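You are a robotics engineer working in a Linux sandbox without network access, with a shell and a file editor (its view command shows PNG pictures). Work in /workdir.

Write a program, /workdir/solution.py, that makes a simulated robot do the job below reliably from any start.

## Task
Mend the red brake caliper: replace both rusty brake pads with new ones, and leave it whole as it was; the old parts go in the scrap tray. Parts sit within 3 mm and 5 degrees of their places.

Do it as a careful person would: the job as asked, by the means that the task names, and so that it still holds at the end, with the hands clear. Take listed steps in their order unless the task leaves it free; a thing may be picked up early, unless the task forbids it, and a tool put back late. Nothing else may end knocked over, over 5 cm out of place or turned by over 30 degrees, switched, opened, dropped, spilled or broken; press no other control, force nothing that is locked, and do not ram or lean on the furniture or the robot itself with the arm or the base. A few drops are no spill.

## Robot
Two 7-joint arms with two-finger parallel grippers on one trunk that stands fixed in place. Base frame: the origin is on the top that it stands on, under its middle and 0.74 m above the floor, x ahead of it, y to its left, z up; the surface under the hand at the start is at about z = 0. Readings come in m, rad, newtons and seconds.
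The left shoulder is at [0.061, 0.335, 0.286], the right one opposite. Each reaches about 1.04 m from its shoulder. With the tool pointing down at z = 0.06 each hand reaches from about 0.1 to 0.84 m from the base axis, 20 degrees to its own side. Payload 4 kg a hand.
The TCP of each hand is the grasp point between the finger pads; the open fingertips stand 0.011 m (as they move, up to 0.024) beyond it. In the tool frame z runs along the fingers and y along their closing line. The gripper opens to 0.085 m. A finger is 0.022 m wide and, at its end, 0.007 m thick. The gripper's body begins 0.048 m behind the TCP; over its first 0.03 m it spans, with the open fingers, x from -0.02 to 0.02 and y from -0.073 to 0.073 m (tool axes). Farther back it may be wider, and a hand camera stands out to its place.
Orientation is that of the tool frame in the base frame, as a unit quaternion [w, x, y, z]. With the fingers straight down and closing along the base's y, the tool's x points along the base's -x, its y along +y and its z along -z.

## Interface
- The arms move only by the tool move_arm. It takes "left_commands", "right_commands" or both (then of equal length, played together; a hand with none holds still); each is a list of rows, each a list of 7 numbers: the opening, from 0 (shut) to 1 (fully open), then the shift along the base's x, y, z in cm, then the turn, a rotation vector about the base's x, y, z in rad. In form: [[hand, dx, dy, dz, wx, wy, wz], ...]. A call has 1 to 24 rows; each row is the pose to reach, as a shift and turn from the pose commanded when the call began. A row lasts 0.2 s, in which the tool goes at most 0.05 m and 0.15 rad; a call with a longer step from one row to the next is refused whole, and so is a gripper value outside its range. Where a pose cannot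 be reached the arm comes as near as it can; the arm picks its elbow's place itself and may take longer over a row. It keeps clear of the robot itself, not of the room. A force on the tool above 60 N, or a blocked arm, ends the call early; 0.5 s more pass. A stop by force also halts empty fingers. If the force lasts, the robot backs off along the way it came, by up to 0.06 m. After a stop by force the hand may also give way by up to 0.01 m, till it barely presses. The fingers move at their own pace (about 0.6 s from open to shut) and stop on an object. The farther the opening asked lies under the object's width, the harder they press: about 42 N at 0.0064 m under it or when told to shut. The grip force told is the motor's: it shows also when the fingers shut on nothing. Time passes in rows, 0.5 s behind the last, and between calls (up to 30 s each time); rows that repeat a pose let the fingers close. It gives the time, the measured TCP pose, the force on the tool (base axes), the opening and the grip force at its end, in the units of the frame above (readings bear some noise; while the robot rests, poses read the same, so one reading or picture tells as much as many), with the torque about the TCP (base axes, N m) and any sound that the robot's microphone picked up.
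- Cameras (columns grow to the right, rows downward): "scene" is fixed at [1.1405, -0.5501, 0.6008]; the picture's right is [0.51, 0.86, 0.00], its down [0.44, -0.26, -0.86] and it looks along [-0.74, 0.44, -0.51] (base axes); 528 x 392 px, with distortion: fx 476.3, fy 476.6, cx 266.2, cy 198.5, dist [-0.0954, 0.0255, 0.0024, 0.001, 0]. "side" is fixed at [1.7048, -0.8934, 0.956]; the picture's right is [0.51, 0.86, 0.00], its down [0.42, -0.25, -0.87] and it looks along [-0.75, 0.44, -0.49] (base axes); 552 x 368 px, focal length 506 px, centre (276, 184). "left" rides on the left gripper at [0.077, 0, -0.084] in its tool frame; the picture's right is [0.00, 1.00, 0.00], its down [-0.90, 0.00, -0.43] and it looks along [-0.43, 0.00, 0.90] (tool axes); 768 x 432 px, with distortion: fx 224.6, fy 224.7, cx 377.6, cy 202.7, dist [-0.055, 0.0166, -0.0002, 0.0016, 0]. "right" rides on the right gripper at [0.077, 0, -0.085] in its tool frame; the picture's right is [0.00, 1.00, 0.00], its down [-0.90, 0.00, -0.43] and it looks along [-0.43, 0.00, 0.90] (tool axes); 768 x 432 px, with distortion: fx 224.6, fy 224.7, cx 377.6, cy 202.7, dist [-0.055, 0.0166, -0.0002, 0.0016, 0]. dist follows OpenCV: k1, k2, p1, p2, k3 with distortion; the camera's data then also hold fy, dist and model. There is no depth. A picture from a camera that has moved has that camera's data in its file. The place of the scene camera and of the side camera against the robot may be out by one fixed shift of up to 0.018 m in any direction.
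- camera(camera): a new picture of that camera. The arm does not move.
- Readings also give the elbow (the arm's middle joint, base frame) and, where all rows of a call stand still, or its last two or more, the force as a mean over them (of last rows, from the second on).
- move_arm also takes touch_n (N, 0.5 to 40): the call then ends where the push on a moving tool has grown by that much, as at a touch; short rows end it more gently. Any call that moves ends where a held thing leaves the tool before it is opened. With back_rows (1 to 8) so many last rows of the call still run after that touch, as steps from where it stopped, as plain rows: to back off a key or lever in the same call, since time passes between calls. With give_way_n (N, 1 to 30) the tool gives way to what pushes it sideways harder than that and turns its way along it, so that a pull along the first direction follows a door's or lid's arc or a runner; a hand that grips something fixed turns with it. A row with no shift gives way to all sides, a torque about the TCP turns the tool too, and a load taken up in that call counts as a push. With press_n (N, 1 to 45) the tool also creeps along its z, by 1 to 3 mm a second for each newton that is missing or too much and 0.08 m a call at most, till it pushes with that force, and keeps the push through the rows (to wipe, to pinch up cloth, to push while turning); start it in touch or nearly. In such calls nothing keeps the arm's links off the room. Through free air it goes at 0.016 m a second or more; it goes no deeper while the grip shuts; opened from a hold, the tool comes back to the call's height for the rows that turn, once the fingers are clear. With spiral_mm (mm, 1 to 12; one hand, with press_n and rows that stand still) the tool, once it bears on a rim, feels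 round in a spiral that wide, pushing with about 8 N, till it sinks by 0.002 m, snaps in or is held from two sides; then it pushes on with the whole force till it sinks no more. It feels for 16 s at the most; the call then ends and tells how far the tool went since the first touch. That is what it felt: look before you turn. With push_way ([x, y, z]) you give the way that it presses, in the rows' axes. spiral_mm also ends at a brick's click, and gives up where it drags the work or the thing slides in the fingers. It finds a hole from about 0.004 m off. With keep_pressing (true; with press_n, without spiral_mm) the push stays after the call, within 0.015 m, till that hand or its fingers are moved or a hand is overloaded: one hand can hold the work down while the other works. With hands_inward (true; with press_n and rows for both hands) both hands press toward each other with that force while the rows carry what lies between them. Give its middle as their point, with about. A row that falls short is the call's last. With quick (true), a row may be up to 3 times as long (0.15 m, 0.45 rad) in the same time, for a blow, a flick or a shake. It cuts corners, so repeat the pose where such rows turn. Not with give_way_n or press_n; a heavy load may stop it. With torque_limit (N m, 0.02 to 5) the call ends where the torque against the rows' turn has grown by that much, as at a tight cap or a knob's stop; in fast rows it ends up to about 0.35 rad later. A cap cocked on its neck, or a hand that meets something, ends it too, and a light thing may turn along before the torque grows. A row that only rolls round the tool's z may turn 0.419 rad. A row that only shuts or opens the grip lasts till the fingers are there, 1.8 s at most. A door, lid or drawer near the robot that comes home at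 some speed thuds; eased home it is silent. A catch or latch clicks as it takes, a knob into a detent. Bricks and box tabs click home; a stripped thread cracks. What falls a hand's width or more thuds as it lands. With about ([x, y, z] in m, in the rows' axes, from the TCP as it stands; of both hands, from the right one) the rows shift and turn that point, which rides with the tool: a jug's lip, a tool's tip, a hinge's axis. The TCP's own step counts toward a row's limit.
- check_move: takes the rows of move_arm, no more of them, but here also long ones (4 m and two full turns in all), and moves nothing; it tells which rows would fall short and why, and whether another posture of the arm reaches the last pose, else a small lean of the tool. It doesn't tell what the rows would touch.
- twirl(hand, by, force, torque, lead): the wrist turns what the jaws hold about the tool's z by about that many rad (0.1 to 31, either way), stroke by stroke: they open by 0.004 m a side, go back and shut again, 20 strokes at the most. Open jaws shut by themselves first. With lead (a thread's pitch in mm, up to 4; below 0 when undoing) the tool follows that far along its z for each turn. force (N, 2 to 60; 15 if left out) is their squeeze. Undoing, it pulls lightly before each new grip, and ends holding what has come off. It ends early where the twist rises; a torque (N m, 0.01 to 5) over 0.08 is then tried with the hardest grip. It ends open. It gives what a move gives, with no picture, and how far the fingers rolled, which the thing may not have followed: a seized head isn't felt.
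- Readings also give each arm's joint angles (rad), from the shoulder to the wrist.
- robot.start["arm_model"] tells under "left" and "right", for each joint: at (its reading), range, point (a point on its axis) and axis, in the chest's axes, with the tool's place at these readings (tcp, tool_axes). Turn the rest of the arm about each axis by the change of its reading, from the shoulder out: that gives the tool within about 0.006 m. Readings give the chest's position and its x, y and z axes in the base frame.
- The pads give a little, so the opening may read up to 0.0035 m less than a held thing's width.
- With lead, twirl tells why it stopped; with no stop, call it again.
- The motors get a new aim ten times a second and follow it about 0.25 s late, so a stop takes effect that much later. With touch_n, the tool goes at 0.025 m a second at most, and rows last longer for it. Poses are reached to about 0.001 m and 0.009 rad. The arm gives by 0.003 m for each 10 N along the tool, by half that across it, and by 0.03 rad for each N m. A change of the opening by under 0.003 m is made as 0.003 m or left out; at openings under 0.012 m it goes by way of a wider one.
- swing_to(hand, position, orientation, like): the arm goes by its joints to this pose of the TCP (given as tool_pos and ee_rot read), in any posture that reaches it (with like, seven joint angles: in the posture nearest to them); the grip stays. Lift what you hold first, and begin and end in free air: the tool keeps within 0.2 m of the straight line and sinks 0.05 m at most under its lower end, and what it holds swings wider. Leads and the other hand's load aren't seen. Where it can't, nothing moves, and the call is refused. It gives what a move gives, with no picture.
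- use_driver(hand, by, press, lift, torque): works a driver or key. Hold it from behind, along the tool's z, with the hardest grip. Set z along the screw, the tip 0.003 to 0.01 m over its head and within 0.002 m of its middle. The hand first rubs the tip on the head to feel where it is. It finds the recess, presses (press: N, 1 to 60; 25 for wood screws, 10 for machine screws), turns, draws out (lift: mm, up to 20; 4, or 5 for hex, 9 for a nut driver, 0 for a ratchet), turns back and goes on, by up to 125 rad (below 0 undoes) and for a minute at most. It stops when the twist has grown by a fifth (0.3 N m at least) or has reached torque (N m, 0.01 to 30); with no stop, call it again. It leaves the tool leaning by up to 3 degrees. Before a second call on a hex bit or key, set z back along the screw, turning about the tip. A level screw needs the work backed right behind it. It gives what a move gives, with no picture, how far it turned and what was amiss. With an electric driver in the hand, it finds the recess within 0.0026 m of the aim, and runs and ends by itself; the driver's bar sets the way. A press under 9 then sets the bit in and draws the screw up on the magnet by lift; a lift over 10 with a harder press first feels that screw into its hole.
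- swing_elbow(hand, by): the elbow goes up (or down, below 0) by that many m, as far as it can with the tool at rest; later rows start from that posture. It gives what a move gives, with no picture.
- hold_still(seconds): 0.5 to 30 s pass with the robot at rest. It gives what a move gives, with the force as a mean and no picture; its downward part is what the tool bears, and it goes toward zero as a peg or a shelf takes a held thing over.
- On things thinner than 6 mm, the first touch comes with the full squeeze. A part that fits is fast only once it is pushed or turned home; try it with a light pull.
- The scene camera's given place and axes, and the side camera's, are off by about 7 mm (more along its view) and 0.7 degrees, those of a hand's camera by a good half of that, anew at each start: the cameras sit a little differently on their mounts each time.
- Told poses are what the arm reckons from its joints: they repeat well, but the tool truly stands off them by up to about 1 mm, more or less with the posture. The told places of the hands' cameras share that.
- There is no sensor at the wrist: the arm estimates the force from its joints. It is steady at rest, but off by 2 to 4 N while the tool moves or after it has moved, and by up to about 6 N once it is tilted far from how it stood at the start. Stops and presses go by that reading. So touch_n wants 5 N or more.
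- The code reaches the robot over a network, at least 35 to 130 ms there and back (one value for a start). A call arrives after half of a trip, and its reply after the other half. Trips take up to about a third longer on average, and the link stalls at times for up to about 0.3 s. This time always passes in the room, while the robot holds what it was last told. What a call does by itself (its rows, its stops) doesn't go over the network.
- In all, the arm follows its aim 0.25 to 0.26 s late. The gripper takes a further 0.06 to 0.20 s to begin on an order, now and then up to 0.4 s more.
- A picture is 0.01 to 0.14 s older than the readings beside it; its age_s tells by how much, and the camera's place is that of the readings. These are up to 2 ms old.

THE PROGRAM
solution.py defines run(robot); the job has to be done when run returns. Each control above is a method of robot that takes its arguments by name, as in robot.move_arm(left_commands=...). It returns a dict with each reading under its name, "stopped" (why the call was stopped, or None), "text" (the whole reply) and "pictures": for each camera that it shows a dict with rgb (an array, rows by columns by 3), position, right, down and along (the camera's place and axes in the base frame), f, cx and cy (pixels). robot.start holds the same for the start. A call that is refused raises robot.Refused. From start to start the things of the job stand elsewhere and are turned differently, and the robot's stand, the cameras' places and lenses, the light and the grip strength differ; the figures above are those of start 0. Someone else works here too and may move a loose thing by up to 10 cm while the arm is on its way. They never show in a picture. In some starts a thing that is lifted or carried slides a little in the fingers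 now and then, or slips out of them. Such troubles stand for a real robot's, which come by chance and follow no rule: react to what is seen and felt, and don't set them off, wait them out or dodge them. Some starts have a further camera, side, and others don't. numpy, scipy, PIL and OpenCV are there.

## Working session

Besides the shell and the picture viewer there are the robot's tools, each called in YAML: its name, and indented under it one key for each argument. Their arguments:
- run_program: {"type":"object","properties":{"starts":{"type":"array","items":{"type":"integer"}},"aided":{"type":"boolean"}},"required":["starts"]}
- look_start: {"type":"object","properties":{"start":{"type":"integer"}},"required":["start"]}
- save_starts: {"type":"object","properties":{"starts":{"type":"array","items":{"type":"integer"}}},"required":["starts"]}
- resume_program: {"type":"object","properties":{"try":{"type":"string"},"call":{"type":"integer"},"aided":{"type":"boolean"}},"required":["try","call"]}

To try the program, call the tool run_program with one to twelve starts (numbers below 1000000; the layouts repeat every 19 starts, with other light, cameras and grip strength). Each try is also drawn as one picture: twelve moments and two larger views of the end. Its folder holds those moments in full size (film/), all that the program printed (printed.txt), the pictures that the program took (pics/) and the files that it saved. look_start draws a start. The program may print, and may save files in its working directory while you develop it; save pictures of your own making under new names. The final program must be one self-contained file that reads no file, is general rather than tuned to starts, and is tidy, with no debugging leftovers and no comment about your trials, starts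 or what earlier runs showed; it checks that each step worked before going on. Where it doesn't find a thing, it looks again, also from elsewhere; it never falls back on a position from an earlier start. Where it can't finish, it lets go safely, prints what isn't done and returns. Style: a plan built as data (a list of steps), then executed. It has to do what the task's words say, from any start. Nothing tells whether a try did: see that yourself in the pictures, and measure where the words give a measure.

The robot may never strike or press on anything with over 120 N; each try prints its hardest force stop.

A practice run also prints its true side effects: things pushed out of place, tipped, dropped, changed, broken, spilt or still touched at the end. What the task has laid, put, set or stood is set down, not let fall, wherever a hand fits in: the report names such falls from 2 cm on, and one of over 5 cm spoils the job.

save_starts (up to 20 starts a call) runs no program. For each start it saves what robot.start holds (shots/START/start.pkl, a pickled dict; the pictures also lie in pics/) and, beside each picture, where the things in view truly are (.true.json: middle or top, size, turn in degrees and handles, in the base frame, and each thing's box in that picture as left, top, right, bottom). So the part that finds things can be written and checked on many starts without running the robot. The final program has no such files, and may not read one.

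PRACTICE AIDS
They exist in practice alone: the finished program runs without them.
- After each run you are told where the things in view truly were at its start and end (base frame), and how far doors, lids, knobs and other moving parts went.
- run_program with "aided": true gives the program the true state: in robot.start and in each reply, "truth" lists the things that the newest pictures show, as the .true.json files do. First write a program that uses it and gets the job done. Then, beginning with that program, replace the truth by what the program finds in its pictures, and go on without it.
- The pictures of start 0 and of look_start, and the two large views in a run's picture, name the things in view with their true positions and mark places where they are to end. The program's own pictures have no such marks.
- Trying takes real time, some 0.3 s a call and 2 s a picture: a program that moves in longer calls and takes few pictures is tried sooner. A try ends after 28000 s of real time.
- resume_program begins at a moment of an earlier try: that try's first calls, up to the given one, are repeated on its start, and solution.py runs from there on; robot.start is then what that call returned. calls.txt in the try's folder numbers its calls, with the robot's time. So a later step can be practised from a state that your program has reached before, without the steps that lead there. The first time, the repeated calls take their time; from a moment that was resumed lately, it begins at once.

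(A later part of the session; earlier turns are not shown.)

```bash
cd /workdir && ls && wc -l src/*.py && cat dev/build.sh && ls /tmp/src_029 2>/dev/null; cat src/a_core.py src/b_models.py
```

```text
__pycache__
dev
pics
runs
shots
solution.py
src
start0
   77 src/a_core.py
  182 src/b_models.py
  265 src/c_vision.py
  144 src/d_arm.py
  320 src/e_bench.py
  266 src/f_worker.py
  493 src/g_job.py
 1747 total
#!/bin/bash
# usage: build.sh final | build.sh dev [UNTIL] [try step]
cd /workdir; cat src/*.py > solution.py
if [ "$1" != final ]; then cat dev/hooks.py >> solution.py; echo "DROPS = ${DROPS:-0}; SEED = ${SEED:-0}; UNTIL = ${2:-None}; RESUME = ('$3', ${4:-0})" >> solution.py; fi
[ -n "$3" ] && python3 -c "import pickle;print('call',pickle.load(open('$3/step$4.pkl','rb'))['calls'])"
python3 -m py_compile solution.py
a_core.py
b_models.py
c_vision.py
d_arm.py
e_bench.py
f_worker.py
g_job.py
"""Replaces both pads of a brake caliper with one arm and its hand camera.

Lengths are millimetres and poses are 4 x 4 matrices in the robot's base frame. The caliper's own
frame stands on the bench under its middle, with x from the clip toward the heads of the pins.
"""
import itertools
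from collections import namedtuple
from copy import copy
from functools import cache, cached_property

import cv2
import numpy as np
from numpy.linalg import inv, norm
from scipy.ndimage import maximum_filter1d
from scipy.spatial import ConvexHull
from scipy.spatial.transform import Rotation


class GiveUp(Exception):
    """The job cannot be carried on."""


class Mishap(Exception):
    """Something slipped, moved or was in the way; the step begins again after a fresh look."""


# ---------------------------------------------------------------------------------------- poses

def frame(axes=np.eye(3), at=(0, 0, 0)):
    pose = np.eye(4)
    pose[:3, :3], pose[:3, 3] = axes, at
    return pose


def shift(x=0, y=0, z=0):
    return frame(at=(x, y, z))


def nudge(step):
    """The pose of a shift (three numbers) and a rotation vector (three more)."""
    return frame(cv2.Rodrigues(np.array(step[3:], float))[0], step[:3])


def turn(axis, degrees):
    return nudge(np.radians(degrees) * np.eye(6)[3 + "xyz".index(axis)])


def apply(pose, points):
    """Moves points by one pose, or by each of a stack of poses."""
    return np.asarray(points) @ np.swapaxes(pose[..., :3, :3], -1, -2) + (
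        pose[..., None, :3, 3] if pose.ndim > 2 else pose[:3, 3])


def gap(start, end):
    """The shift and the rotation vector, in base axes, that lead from one pose to another."""
    return np.r_[end[:3, 3] - start[:3, 3], Rotation.from_matrix(end[:3, :3] @ start[:3, :3].T).as_rotvec()]


def raised(poses, heights):
    return poses + np.multiply.outer(heights, shift(z=1) - np.eye(4))


def blend(start, end, share):
    step = gap(start, end) * share
    return frame(nudge(step)[:3, :3] @ start[:3, :3], start[:3, 3] + step[:3])


def scatter(pose):
    """The pose, and four more a little to its sides."""
    return [pose @ shift(*step) for step in ((0, 0), (5, 0), (-5, 0), (0, 5), (0, -5))]


def wrap(angle):
    return (angle + np.pi) % (2 * np.pi) - np.pi


DOWN = turn("y", 180)


# --------------------------------------------------------------------------------------- shapes

class Solid:
    """A convex piece of one colour. Only a crisp one is modelled well enough to fit its outline."""

    def __init__(self, colour, *points, crisp=True):
        hull = ConvexHull(np.vstack(points))
        self.colour, self.crisp, self.area = colour, crisp, hull.area
        self.points = hull.points[hull.vertices]
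        self.planes = np.unique(hull.equations.round(4), axis=0)
        self.facets, self.normals = hull.points[hull.simplices], hull.equations[:, :3]

    def moved(self, pose):
        return Solid(self.colour, apply(pose, self.points), crisp=self.crisp)


def box(x, y, z):
    return np.array(list(itertools.product(x, y, z)), float)


def prism(axis, ends, outline):
    return np.vstack([np.insert(np.array(outline, float), axis, end, 1) for end in ends])


def ring(centre, radius, count=16):
    angles = np.arange(count) * 2 * np.pi / count
    return np.c_[np.cos(angles), np.sin(angles)] * radius + centre


def lathe(axis, centre, *profile):
    return np.vstack([prism(axis, [height], ring(centre, radius)) for height, radius in profile])


def rounded(first, second, radius):
    """The outline of a rectangle with round corners."""
    inner = [(min(side) + radius, max(side) - radius) for side in (first, second)]
    return np.vstack([ring(corner, radius) for corner in itertools.product(*inner)])


def both(half):
    return -half, half


SIDES = (-1, 1)
PIN_Y, PIN_Z = 27.5, 96
PIN_SLOPE = 1.73


def caliper_shape():
    arc = np.linspace(0.25, np.pi - 0.25, 16)
    flank = [(s * y, z) for s in SIDES for y, z in ((59, 69.6), (63.5, 64), (63.5, 41), (59, 34.6))]
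    solids = [Solid("slate", box(both(85.9), both(85.9), (0, 6))),
              Solid("dark", box(both(26), both(45), (6, 40)), crisp=False),
              Solid("steel", prism(0, both(10), np.c_[82 * np.cos(arc), 82 * np.sin(arc) - 13]), crisp=False),
              Solid("dark", lathe(2, (0, 49), (78, 5), (97, 4)), crisp=False)]
    for s in SIDES:
        solids += [Solid("red", prism(0, both(26.3), rounded((s * 38.9, s * 62.7), (45, 78.2), 1.5))),
                   Solid("red", prism(0, (s * 26.7, s * 46.3), flank)),
                   Solid("red", lathe(0, (0, 50.6), (s * 40, 19.4), (s * 58.6, 19.4), (s * 61.6, 16.4)))]
        for t in SIDES:
            solids += [Solid("red", prism(0, (s * 26.4, s * 38.9), [*ring((t * PIN_Y, PIN_Z), 8.2), (t * 16, 69), (t * 38, 69)])),
                       Solid("steel", lathe(2, (s * 73, t * 73), (6, 6), (10, 4)), crisp=False),
                       Solid("dark", lathe(0, (t * 49, 55), (s * 44, 6), (s * 51, 6)), crisp=False)]
    return solids


def pad_shape(colour, thickness):
    """The origin is the middle of the back's lower edge; x runs to the lining and z to the ears."""
    solids = [Solid(colour, prism(0, (0, 5), rounded(both(38), (0, 48), 3))),
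              Solid("dark", box((5, thickness), both(35.5), (1, 43)))]
    for s in SIDES:
        solids += [Solid(colour, box((0, 5), (s * 8.2, s * 35.5), (45, 51))),
                   Solid(colour, prism(0, (0, 5), rounded((s * 19, s * 35.5), (45, 65), 3)))]
    return solids


def pin_shape():
    """The origin is the middle and x runs to the head. The flanks mirror the bench, so only a core shows."""
    solids = []
    for radius, profile in (3, ((-52, 1.5), (-47.5, 3), (38, 3))), (5.5, ((37.5, 5.5), (51.5, 5.5))):
        whole = lathe(0, (0, 0), *profile)
        solids += [Solid("steel", whole * (1, 0.7, 0.45) + (0, 0, 0.5 * radius)),
                   Solid("mirror", whole * (1, 0.1, 0.5) - (0, 0, 0.5 * radius), crisp=False)]
    return solids


def clip_shape():
    """The origin is the middle; the bar runs along y, with its slots downward and the tab on top."""
    solids = [Solid("gold", box(both(3), both(10), (-1, 17))),
              Solid("gold", box(both(1.15), both(36), (-8.5, -1))),
              Solid("gold", box(both(1.15), both(24.6), (-17, -8)))]
    return solids + [Solid("gold", box(both(1.15), (s * 30.4, s * 36), (-17, -8))) for s in SIDES]


def spring_shape():
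    """The origin lies under the knob, level with the feet; the short arm runs along x."""
    solids = [Solid("steel", box(both(28.5), both(7), (4.5, 6.5))),
              Solid("steel", box(both(8), both(34), (6.5, 8.5))),
              Solid("steel", box(both(7), both(7), (6, 22.5)))]
    for s in SIDES:
        solids += [Solid("steel", box(both(8), (s * 33.5, s * 35.5), (7, 14))),
                   Solid("steel", box(both(8), (s * 33.5, s * 35.5), (0, 7)), crisp=False)]
    return solids


def rack_shape():
    return [Solid("pale", prism(2, (0, 17.5), rounded(both(62.5), both(46.5), 3))),
            *(Solid("slot", box((s * 21, s * 43), both(42), (17, 17.6)), crisp=False) for s in SIDES)]


RACK_SLOTS = shift(-39.5, 0, 4), shift(24.5, 0, 4)


def body_shape(shoulders):
    """The robot's mast and the columns of its arms."""
    return [Solid("body", lathe(2, (0, 0), (0, 55), (110, 55)), crisp=False),
            Solid("body", lathe(2, (0, 0), (100, 25)), lathe(2, (-100, 0), (800, 25)), crisp=False),
            *(Solid("body", lathe(2, (x, y), (0, 95), (z + 60, 95)), crisp=False) for x, y, z in shoulders)]


def tray_shape():
    """The outside of the walls mirrors the bench, so the rim is the edge to go by."""
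    outer = rounded(both(85), both(65), 10)
    solids = [Solid("pale", prism(2, (0, 3), outer * 0.97), crisp=False)]
    for axis, half in enumerate((85, 65)):
        for s in SIDES:
            wall = outer[s * outer[:, axis] > half - 4]
            solids += [Solid("steel", prism(2, (29, 30), wall)), Solid("wood", prism(2, (0, 29), wall), crisp=False),
                       Solid("steel", prism(2, (0, 29), wall * 0.98), crisp=False)]
    return solids


def fingertip(opening):
    """How far the fingertips stand beyond the tool's centre point."""
    return np.interp(opening, [20, 40, 60, 71, 85], [24.3, 22.6, 19.3, 16.5, 11])


def hand_shape(opening):
    tip, solids = fingertip(opening), [Solid("hand", box(both(38), both(40), (-80, -55)), crisp=False)]
    for s in SIDES:
        y = s * opening / 2
        solids += [Solid("hand", box(both(11), (y, y + s * 7), (tip - 38, tip)), crisp=False),
                   Solid("hand", box(both(12), (y + s * 5, y + s * 12), [tip - 8]),
                         box(both(20), (y + s * 2, y + s * 32), [tip - 40]),
                         box(both(20), (s * 10, s * 73), (-60, -48)), crisp=False)]
    return solids


def surface(solids, spacing):
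    """Points spread over the outside of the solids, their normals and colours, and the area of each."""
    random, points, normals, colours = np.random.default_rng(0), [], [], []
    for solid in solids:
        a, b, c = np.moveaxis(solid.facets, 1, 0)
        areas = np.cumsum(norm(np.cross(b - a, c - a), axis=1) / 2)
        facet = np.searchsorted(areas, np.arange(spacing ** 2 / 2, areas[-1], spacing ** 2))
        spots = np.einsum("ij,ijk->ik", random.dirichlet([1, 1, 1], len(facet)), solid.facets[facet])
        above = spots + 0.3 * solid.normals[facet]
        bare = np.all([(above @ other.planes[:, :3].T + other.planes[:, 3]).max(1) > 0 for other in solids], 0)
        points.append(spots[bare])
        normals.append(solid.normals[facet][bare])
        colours += [solid.colour] * bare.sum()
    return np.float32(np.vstack(points)), np.float32(np.vstack(normals)), np.array(colours), spacing ** 2


class Thing:
    """A rigid thing and where it is believed to be; the pose is None while that is unknown."""

    def __init__(self, name, solids, pose=None):
        self.name, self.solids, self.pose = name, solids, pose
        self.corners = np.vstack([solid.points for solid in solids])
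        self.middle = (self.corners.min(0) + self.corners.max(0)) / 2
        self.radius = norm(self.corners - self.middle, axis=1).max()

    @cached_property
    def skin(self):
        return surface(self.solids, np.sqrt(sum(solid.area for solid in self.solids) / 700))

    @property
    def centre(self):
        return apply(self.pose, self.middle)
```

```bash
cd /workdir && cat src/c_vision.py src/d_arm.py
```

```text
# --------------------------------------------------------------------------------------- vision

# Redness, blueness and brightness (logarithms, against the bench's wood): middle and tolerance.
PALETTE = {
    "wood": ((0, 0, 0), (0.09, 0.14, 1.2)),
    "red": ((0.85, 0.2, -0.7), (0.5, 0.35, 1.6)),
    "blue": ((-0.7, 0.9, -0.6), (0.45, 0.45, 1.4)),
    "rust": ((0.2, 0.08, -0.75), (0.18, 0.14, 0.9)),
    "gold": ((0.05, -0.55, -0.2), (0.3, 0.36, 1.8)),
    "slate": ((-0.3, 0.4, -0.6), (0.12, 0.13, 1.0)),
    "steel": ((-0.2, 0.29, 0.15), (0.14, 0.17, 1.3)),
    "pale": ((-0.2, 0.27, 0.25), (0.12, 0.15, 0.7)),
    "dark": ((-0.17, 0.26, -1.1), (0.16, 0.18, 1.0)),
}
UNEXPLAINED = 0.4

# How far a thing may shift along and turn about each axis in a fit.
FLAT = np.array([1, 1, 0, 0, 0, 0.02])
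FREE = np.array([1, 1, 1, 0.02, 0.02, 0.02])
SLACK = np.array([0.5, 0.5, 0.5, 0.004, 0.004, 0.004])
ALONG = np.array([1, 0, 0, 0, 0, 0])


def tones(rgb):
    red, green, blue = np.moveaxis(np.log(np.maximum(rgb, 0) + 6), -1, 0)
    return np.stack([red - green, blue - green, green], -1)


def likeness(tone, colour):
    middle, tolerance = np.float32(PALETTE[colour])
    return 1 / (1 + (((tone - middle) / tolerance) ** 2).sum(-1) ** 2)


def cast(things, origin, rays):
    """For each ray, the colour of the first solid that it meets and how many ray lengths away."""
    colour, depth = np.full(len(rays), "", "U8"), np.full(len(rays), np.inf)
    for thing in things:
        start, ways = apply(inv(thing.pose), origin), rays @ thing.pose[:3, :3]
        near = np.flatnonzero(norm(np.cross(ways, thing.middle - start), axis=1) < thing.radius * norm(ways, axis=1))
        for solid in thing.solids if len(near) else ():
            slope = ways[near] @ solid.planes[:, :3].T + 1e-12
            reach = -(solid.planes[:, :3] @ start + solid.planes[:, 3]) / slope
            enter = np.where(slope < 0, reach, -np.inf).max(1)
            hit = (0 < enter) & (enter < np.where(slope > 0, reach, np.inf).min(1)) & (enter < depth[near])
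            colour[near[hit]], depth[near[hit]] = solid.colour, enter[hit]
    return colour, depth


class View:
    """One picture without its distortion, with the pose of the camera that took it."""

    def __init__(self, picture, hand=None):
        self.focal = np.array([picture["f"], picture.get("fy", picture["f"])])
        self.centre = np.array([picture["cx"], picture["cy"]])
        self.size = np.array(picture["rgb"].shape[1::-1])
        matrix = np.vstack([np.c_[np.diag(self.focal), self.centre], [0, 0, 1]])
        maps = cv2.initUndistortRectifyMap(matrix, np.array(picture.get("dist", np.zeros(5)), float), None, matrix,
                                           self.size.tolist(), cv2.CV_32F)
        self.rgb = cv2.remap(picture["rgb"], *maps, cv2.INTER_CUBIC, borderMode=cv2.BORDER_REPLICATE).astype(np.float32)
        axes = Rotation.from_matrix(np.c_[picture["right"], picture["down"], picture["along"]]).as_matrix()
        self.pose = frame(axes, 1000 * np.array(picture["position"]))
        self.fingers = [Thing("hand", hand_shape(hand.width), hand.pose)] if hand else []
        self.tones = tones(cv2.GaussianBlur(self.rgb, (0, 0), 0.6))

    def wood(self):
        """The tone of the bench: the commonest among the warm ones."""
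        tone = self.tones[::4, ::4].reshape(-1, 3)
        tone = tone[(tone[:, 0] < 0.45) & (tone[:, 1] > -0.6) & (tone[:, 2] > 4)]
        warmth = tone[:, 0] - tone[:, 1]
        wood = np.median(tone[warmth > np.percentile(warmth, 85)], 0)
        for _ in range(3):
            wood = np.median(tone[likeness(tone - wood, "wood") > 0.5], 0)
        return wood

    def project(self, points):
        """The pixels of points, and their depths."""
        local = apply(inv(self.pose), points)
        return local[..., :2] / np.maximum(local[..., 2:], 1) * self.focal + self.centre, local[..., 2]

    def shows(self, pixels, border=0):
        return np.all((pixels >= border) & (pixels <= self.size - 1 - border), -1)

    def rays(self, pixels):
        return np.c_[(pixels - self.centre) / self.focal, np.ones(len(pixels))] @ self.pose[:3, :3].T

    def cast(self, things, pixels):
        return cast([*things, *self.fingers], self.pose[:3, 3], self.rays(pixels))

    def outline(self, thing, others):
        """Points on the thing's visible borders: their places, pixels, outward normals and colours."""
        found = []
        for solid in thing.solids:
            points = apply(thing.pose, solid.points)
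            pixels, depth = self.project(points)
            if not solid.crisp or depth.min() < 20:
                continue
            first = cv2.convexHull(pixels.astype(np.float32), returnPoints=False).ravel()
            second = np.roll(first, -1)
            ways = pixels[second] - pixels[first]
            marks = np.r_[0, np.cumsum(norm(ways, axis=1))]
            spots = np.arange(1, marks[-1], max(2, marks[-1] / 150))
            edge = np.searchsorted(marks, spots) - 1
            share = ((spots - marks[edge]) / np.diff(marks)[edge])[:, None]
            found.append((points[first[edge]] * (1 - share) + points[second[edge]] * share,
                          ways[edge, ::-1] * [1, -1] / np.diff(marks)[edge, None], np.full(len(edge), solid.colour, "U8")))
        if not found:
            return (), (), (), ()
        points, normals, own = map(np.concatenate, zip(*found))
        pixels, depth = self.project(points)
        probes = pixels + np.array([-2, -0.4, 0.6, 2.5])[:, None, None] * normals
        colour, far = (a.reshape(4, -1) for a in self.cast([thing, *others], probes.reshape(-1, 2)))
        keep = (self.shows(pixels, 8) & (colour[:2] == own).all(0) & (far[1] > depth - 12)
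                & ((colour[2:] != own) & (colour[2:] != "hand") & (far[2:] > depth - 3)).all(0))
        return points[keep], pixels[keep], normals[keep], own[keep]

    def edges(self, pixels, normals, colours, reach):
        """How far along each normal the nearest edge lies that has the colour inside, and how clear it is."""
        steps = np.arange(-reach - 1, reach + 1.01, 0.5)
        line = pixels[:, None] + normals[:, None] * steps[:, None]
        profile = sum(cv2.remap(self.rgb, (line + side * normals[:, None, ::-1] * [-1, 1]).astype(np.float32), None,
                                cv2.INTER_CUBIC) for side in (-1, 0, 1)) / 3
        change = norm(profile[:, 2:] - profile[:, :-2], axis=2)
        before, here, after = change[:, :-2], change[:, 1:-1], change[:, 2:]
        tone = cv2.remap(self.tones, line.astype(np.float32), None, cv2.INTER_LINEAR)
        own = sum(likeness(tone, colour) * (colours == colour)[:, None] for colour in set(colours))
        merit = (np.minimum(here, 40) * (here >= np.maximum(before, after)) * (own[:, :-4] > own[:, 4:] - 0.1)
                 * np.exp(-1.4 * (steps[2:-2] / reach) ** 2))
        best = np.arange(len(pixels)), merit.argmax(1)
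        before, here, after = before[best], here[best], after[best]
        return (steps[2:-2][best[1]] + 0.25 * (before - after) / np.minimum(before - 2 * here + after, -1e-6),
                np.minimum(here / 25, 1) * (merit[best] > 3))


def refine(thing, views, others, pivot, spread, lens_spread=(0,) * 6, reaches=(4, 3, 2, 2)):
    """Moves the thing till its outline lies on the pictures' edges.

    It may shift along and turn about the pivot's axes by about spread; with lens_spread, the camera
    moves on its mount too. Gives the share of the outline that lies on edges, and the camera's move.
    """
    scale, total = np.r_[spread, lens_spread].astype(float), np.zeros(12)
    start, cameras, fit = thing.pose, [view.pose for view in views], 0
    for reach in reaches:
        rows = []
        for view in views:
            points, pixels, normals, colours = view.outline(thing, others)
            if len(points):
                seen, held = apply(inv(view.pose), points), apply(inv(pivot), points)
                slope = normals * view.focal / seen[:, 2:]
                slope = np.c_[slope, -(slope * seen[:, :2]).sum(1) / seen[:, 2]]
                turned = slope @ view.pose[:3, :3].T @ pivot[:3, :3]
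                rows.append(np.c_[turned, np.cross(held, turned), -slope, -np.cross(seen, slope),
                                  np.transpose(view.edges(pixels, normals, colours, reach))])
        if not rows:
            break
        rows = np.vstack(rows)
        slopes, offsets, trust, step = rows[:, :12] * scale, rows[:, 12], rows[:, 13], np.zeros(12)
        for _ in range(8):
            weights = trust / (1 + ((offsets - slopes @ step) / max(0.7, reach / 3)) ** 2) ** 2
            step = np.linalg.solve(slopes.T * weights @ slopes + np.eye(12), slopes.T * weights @ offsets - total)
        total += step
        fit = np.mean(trust * (np.abs(offsets - slopes @ step) < 1))
        thing.pose = pivot @ nudge((total * scale)[:6]) @ inv(pivot) @ start
        for view, camera in zip(views, cameras):
            view.pose = camera @ nudge((total * scale)[6:])
    return fit, nudge((total * scale)[6:])


def best_fit(thing, views, others, starts, spread, axes=np.eye(3), reaches=(6, 4, 3, 2)):
    """Refines the thing from each of the starts, leaves it at the best result and gives that one's fit."""
    results = []
    for start in starts:
        thing.pose = start
        results.append((refine(thing, views, others, frame(axes, thing.centre), spread, reaches=reaches)[0], thing.pose))
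    fit, thing.pose = max(results, key=lambda result: result[0])
    return fit


class Evidence:
    """How much better a thing at some pose explains one view than the scene without it does."""

    def __init__(self, view, thing, others, places, margin, is_bare):
        self.view = view
        points, normals, colours, self.area = thing.skin
        coloured = np.isin(colours, list(PALETTE))
        self.points, self.normals = points[coloured], normals[coloured]
        self.matt = ~np.isin(colours[coloured], ("steel", "gold"))
        names, self.colours = np.unique(colours[coloured], return_inverse=True)
        pixels, depth = view.project(places)
        pad = (thing.radius + margin) * 1.4 * view.focal / np.maximum(depth, 30)[:, None]
        self.low = np.clip((pixels - pad).min(0), 0, view.size - 2).astype(int)
        high = np.clip((pixels + pad).max(0), self.low + 1, view.size).astype(int)
        self.stride = int(np.sqrt(np.prod(high - self.low) / 90000)) + 1
        grid = np.stack(np.meshgrid(*map(np.arange, self.low, high, [self.stride] * 2)), -1)
        tone, pixels = view.tones[grid[..., 1], grid[..., 0]], grid.reshape(-1, 2)
        expected, depth = view.cast(others, pixels)
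        rays, origin = view.rays(pixels), view.pose[:3, 3]
        bench = -origin[2] / np.minimum(rays[:, 2], -1e-3)
        if is_bare:
            expected[(expected == "") & is_bare(origin + rays * bench[:, None], origin)] = "wood"
        expected, self.depth = expected.reshape(grid.shape[:2]), np.minimum(depth, bench).reshape(grid.shape[:2])
        explained = np.float32(np.where(np.isin(expected, list(PALETTE)) | (not is_bare), UNEXPLAINED, 1))
        for colour in set(expected.ravel()) & set(PALETTE):
            near = cv2.dilate(np.uint8(expected == colour), np.ones((5, 5) if self.stride == 1 else (3, 3))) > 0
            explained[near] = np.maximum(likeness(tone[near], colour), explained[near])
        self.match = np.array([likeness(tone, name) for name in names])
        self.gain = self.match - explained
        self.surprise = self.gain[list(names).index(thing.solids[0].colour)]

    def hints(self, count):
        """Points of the known scene in front of which the thing's main colour shows unexpectedly, each with its ray."""
        weights = np.maximum(np.minimum(cv2.blur(self.surprise, (2, 2)), self.surprise) - 0.15, 0).ravel().astype(float) ** 2
        cells = np.searchsorted(np.cumsum(weights), weights.sum() * np.arange(0.5, count) / count) if weights.any() else []
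        row, column = np.unravel_index(np.int32(cells), self.depth.shape)
        rays = self.view.rays(np.c_[column, row] * self.stride + self.low)
        return np.c_[self.view.pose[:3, 3] + rays * self.depth[row, column, None], rays / rays[:, 2:]]

    def weigh(self, poses):
        """For each pose, in pixels: the gain, the area of the right colour, and the area in sight.

        Shiny faces do not count where they mirror the bench.
        """
        relative = (inv(self.view.pose) @ poses).astype(np.float32)
        seen = apply(relative, self.points)
        facing = -np.einsum("nij,nij->ni", seen, self.normals @ np.swapaxes(relative[:, :3, :3], 1, 2))
        depth = np.maximum(seen[..., 2], 20)
        cells = np.rint((seen[..., :2] / depth[..., None] * self.view.focal + self.view.centre - self.low) / self.stride)
        column, row = np.moveaxis(np.clip(cells, 0, np.array(self.depth.shape[::-1]) - 1).astype(int), -1, 0)
        visible = (column == cells[..., 0]) & (row == cells[..., 1]) & (depth < self.depth[row, column] + 3)
        visible &= self.matt | (seen @ self.view.pose[2, :3] + 2 * facing * (poses[:, 2, :3] @ self.normals.T) > 0)
        area = np.maximum(facing, 0) * visible * self.area * self.view.focal.prod() / depth ** 3
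        return np.stack([(area * self.gain[self.colours, row, column]).sum(1),
                         (area * self.match[self.colours, row, column]).sum(1), area.sum(1)], -1)


def search(thing, views, others, guesses, axes, spread, is_bare=None):
    """Moves the thing to the pose near one of the guesses that explains the views best.

    It may shift along and turn about the axes by about spread. Gives the gain for each pixel that the
    thing covers, and the share of those that have the right colour.
    """
    guesses, random = np.array(guesses), np.random.default_rng(0)
    places = apply(guesses, thing.middle[None])[:, 0]
    evidence = [Evidence(view, thing, others, places, 3 * max(spread[:3]), is_bare) for view in views]

    def weigh(poses):
        batches = np.array_split(poses, len(poses) // 1000 + 1)
        return np.vstack([sum((e.weigh(batch) for e in evidence), np.zeros((len(batch), 3))) for batch in batches])

    best = guesses[np.argsort(-weigh(guesses)[:, 0])[:24]]
    for round_ in range(12 if np.any(spread) else 0):
        tries = max(30, 160 // len(best))
        steps = random.normal(size=(len(best), tries, 2, 3)) * np.reshape(spread, (2, 3)) * 0.78 ** round_ @ axes.T
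        steps[:, 0] = 0
        turns = Rotation.from_rotvec(steps[:, :, 1].reshape(-1, 3)).as_matrix().reshape(len(best), tries, 3, 3)
        poses = np.repeat(best[:, None], tries, 1)
        poses[..., :3, :3] = turns @ poses[..., :3, :3]
        poses[..., :3, 3] += steps[:, :, 0] + (best[:, None, :3, :3] - poses[..., :3, :3]) @ thing.middle
        gains = weigh(poses.reshape(-1, 4, 4))[:, 0].reshape(len(best), tries)
        order = np.argsort(-gains.max(1))[:max(2, int(len(best) * 0.75))]
        best = poses[order, gains.argmax(1)[order]]
    thing.pose = best[0]
    gain, match, area = weigh(best[:1])[0]
    return gain / (area + 30), match / (area + 30)


# ------------------------------------------------------------------------------------------ arm

class Hand:
    """One arm, moved to absolute poses. Its postures are reckoned with the elbow straight up."""

    WIDE = 85

    def __init__(self, robot, side):
        self.robot, self.side = robot, side
        model = robot.start["arm_model"][side]
        chest = frame(np.transpose(robot.start["chest axes"]), 1000 * np.array(robot.start["chest position"]))
        joints = apply(chest, 1000 * np.array(model["point"] + [model["tcp"]]))
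        self.shoulder = np.r_[joints[0, :2], joints[1, 2]]
        self.links = norm(np.diff([self.shoulder, *joints[[3, 5, 7]]], axis=0), axis=1)
        sense = np.sign(model["axis"][0][2])
        self.senses = np.array([sense, 1, -sense, 1, -sense, 1, -sense])
        self.limits = np.array(model["range"])
        self.heard, self.troubles = "", []
        self.note(robot.start)
        self.aim, self.opening = self.pose, min(self.width, self.WIDE)
        self.mount = inv(self.pose) @ View(robot.start["pictures"][side]).pose

    def note(self, reply):
        w, x, y, z = reply[self.side + "_ee_rot"]
        self.pose = frame(Rotation.from_quat([x, y, z, w]).as_matrix(), 1000 * np.array(reply[self.side + "_tool_pos"]))
        self.width = 1000 * reply[self.side + "_width"]
        self.force, self.elbow = np.array(reply[self.side + "_force"]), 1000 * np.array(reply[self.side + "_elbow"])
        self.angles = np.array(reply[self.side + "_joint angles"]) * self.senses
        self.stopped, self.text = reply["stopped"], reply["text"]
        self.heard += "".join(line for line in self.text.splitlines() if line.startswith("heard"))

    def picture(self):
        return self.robot.camera(camera=self.side)["pictures"][self.side]

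    def posture(self, poses):
        """The joint angles for one pose or a stack of them, mirrored to be alike for both arms."""
        upper, fore, hand = self.links
        wrist = poses[..., :3, 3] - hand * poses[..., :3, 2] - self.shoulder
        span = np.clip(norm(wrist, axis=-1), upper - fore + 1, upper + fore)
        swing = np.arctan2(wrist[..., 1], wrist[..., 0])
        bend = np.arccos(np.clip((span ** 2 - upper ** 2 - fore ** 2) / (2 * upper * fore), -1, 1))
        lean = (np.arctan2(norm(wrist[..., :2], axis=-1), wrist[..., 2])
                - np.arctan2(fore * np.sin(bend), upper + fore * np.cos(bend)))
        forearm = Rotation.from_euler("ZY", np.c_[swing.ravel(), (lean + bend).ravel()]).inv().as_matrix()
        rest = forearm.reshape(*swing.shape, 3, 3) @ poses[..., :3, :3]
        roll = np.arctan2(rest[..., 1, 2], rest[..., 0, 2])
        over = np.abs(roll) > np.pi / 2
        pitch = np.arccos(np.clip(rest[..., 2, 2], -1, 1)) * np.where(over, -1, 1)
        spin = np.arctan2(-rest[..., 2, 1], rest[..., 2, 0])
        return np.stack([swing, lean, 0 * lean, bend, wrap(roll + over * np.pi), pitch, wrap(spin + over * np.pi)], -1)

    def pose_at(self, angles):
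        swing, lean, _, bend, roll, pitch, spin = np.degrees(angles)
        upper, fore, hand = self.links
        return (shift(*self.shoulder) @ turn("z", swing) @ turn("y", lean) @ shift(z=upper) @ turn("y", bend)
                @ shift(z=fore) @ turn("z", roll) @ turn("y", pitch) @ turn("z", spin + 180) @ shift(z=hand))

    def strain(self, poses):
        """A cost that grows toward the joints' ends and where things went wrong; infinite out of reach."""
        angles = self.posture(poses)
        room = np.minimum(angles - self.limits[:, 0], self.limits[:, 1] - angles) - [0, 0.2, 0, 0, 0, 0.1, 0.12]
        room[..., 0] = 1.85 - np.abs(angles[..., 0] - 0.22 * np.sign(self.shoulder[1]))
        room[..., 3] = np.minimum(angles[..., 3] - 0.25, self.limits[3, 1] - 0.05 - angles[..., 3])
        cost = (np.clip(1 - room / [0.6, 0.3, 0.3, 0.2, 0.3, 0.3, 0.5], 0, 1) ** 2).sum(-1)
        for trouble in self.troubles:
            cost = cost + np.maximum(1.5 - norm((poses - trouble) * [2, 2, 2, 0.015], axis=(-2, -1)), 0)
        return np.where(room.min(-1) > 0, cost, np.inf)

    def is_wound(self):
        """Whether the wrist has turned over or the elbow has sunk to the side."""
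        swing, lean = np.degrees(self.posture(self.pose)[:2])
        elbow = self.shoulder + apply(turn("z", swing) @ turn("y", lean), (0, 0, self.links[0]))
        return abs(self.angles[4]) > 2.1 or norm(elbow - self.elbow) > 220

    def sweep(self, goal, lead):
        """The poses on the way to the goal as the joints turn evenly. The wrist passes straight only unrolled.

        With a lead of 1 the shoulder swings before the other joints move, and with -1 after them.
        """
        start, end = self.posture(self.aim), self.posture(goal)
        if abs(start[5]) > 0.3 and abs(self.angles[4] - start[4]) > np.pi / 2:
            start[4:] = start[4] - np.pi * np.sign(start[4]), -start[5], start[6] + np.pi
        start[6] += 2 * np.pi * np.round((self.angles[4] + self.angles[6] - start[4] - start[6]) / (2 * np.pi))
        stations = np.linspace(start, end, 4)
        if lead:
            stations[1:3] = np.r_[end[0], start[1:]] if lead > 0 else np.r_[start[0], end[1:]]
        if start[5] * end[5] < 0:
            stations[1:3, 4:6] = (0, start[5]), (0, end[5])
        legs = [np.linspace(a, b, int(norm((b - a) * [25, 25, 0, 20, 10, 12, 9])) + 1, endpoint=False)
                for a, b in zip(stations, stations[1:])]
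        return np.array([*map(self.pose_at, np.vstack(legs)), goal])

    def play(self, poses, **options):
        """Runs one row to each pose and tells whether that went without a stop."""
        for first in range(0, len(poses), 20):
            part = poses[first:first + 20]
            rows = [[self.opening / self.WIDE, *(gap(self.aim, pose) / [10, 10, 10, 1, 1, 1]).tolist()] for pose in part]
            self.note(self.robot.move_arm(**{self.side + "_commands": rows}, **options))
            self.aim = self.pose if self.stopped or "out of reach" in self.text else part[-1]
            if self.aim is not part[-1]:
                return False
        return True

    def move(self, *goals, pace=35, **options):
        """Goes straight from goal to goal, by at most pace a row."""
        rows = []
        for start, goal in zip((self.aim, *goals), goals):
            step = gap(start, goal)
            count = int(np.ceil(max(norm(step[:3]) / pace, norm(step[3:]) / 0.13)))
            rows += [blend(start, goal, k / count) for k in range(1, count + 1)]
        return self.play(rows or [self.aim], **options)

    def settle(self, goal):
        """In free air, takes out what is left of the miss."""
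        for _ in range(3):
            miss = gap(self.pose, goal)
            if norm(miss[:3]) < 0.6 and norm(miss[3:]) < 0.008:
                break
            self.aim = self.pose
            self.move(goal)

    def jaws(self, opening):
        self.opening = float(np.clip(opening, 0, self.WIDE))
        self.play([self.aim])

    def straighten(self):
        """Turns the hand about the wrist till it is nearly in line with the forearm, without letting it sink."""
        self.aim, wrist = self.pose, apply(self.pose, (0, 0, -self.links[2]))
        bend = Rotation.align_vectors([wrist - self.elbow], [self.pose[:3, 2]])[0].as_rotvec()
        poses = [shift(*wrist) @ nudge([0, 0, 0, *bend * share]) @ shift(*-wrist) @ self.pose for share in (0.2, 0.4, 0.6, 0.8)]
        self.move(*(raised(pose, max(0, self.pose[2, 3] - pose[2, 3])) for pose in poses))

    def swing(self, goal):
        """Goes to the goal by the joints, ending with the elbow up; tells whether it could."""
        x, y, z, w = Rotation.from_matrix(goal[:3, :3]).as_quat().tolist()
        try:
            self.note(self.robot.swing_to(hand=self.side, position=(goal[:3, 3] / 1000).tolist(), orientation=[w, x, y, z],
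                                          like=(self.posture(goal) * self.senses).tolist()))
        except self.robot.Refused:
            return False
        self.aim = self.pose
        return not self.stopped
```

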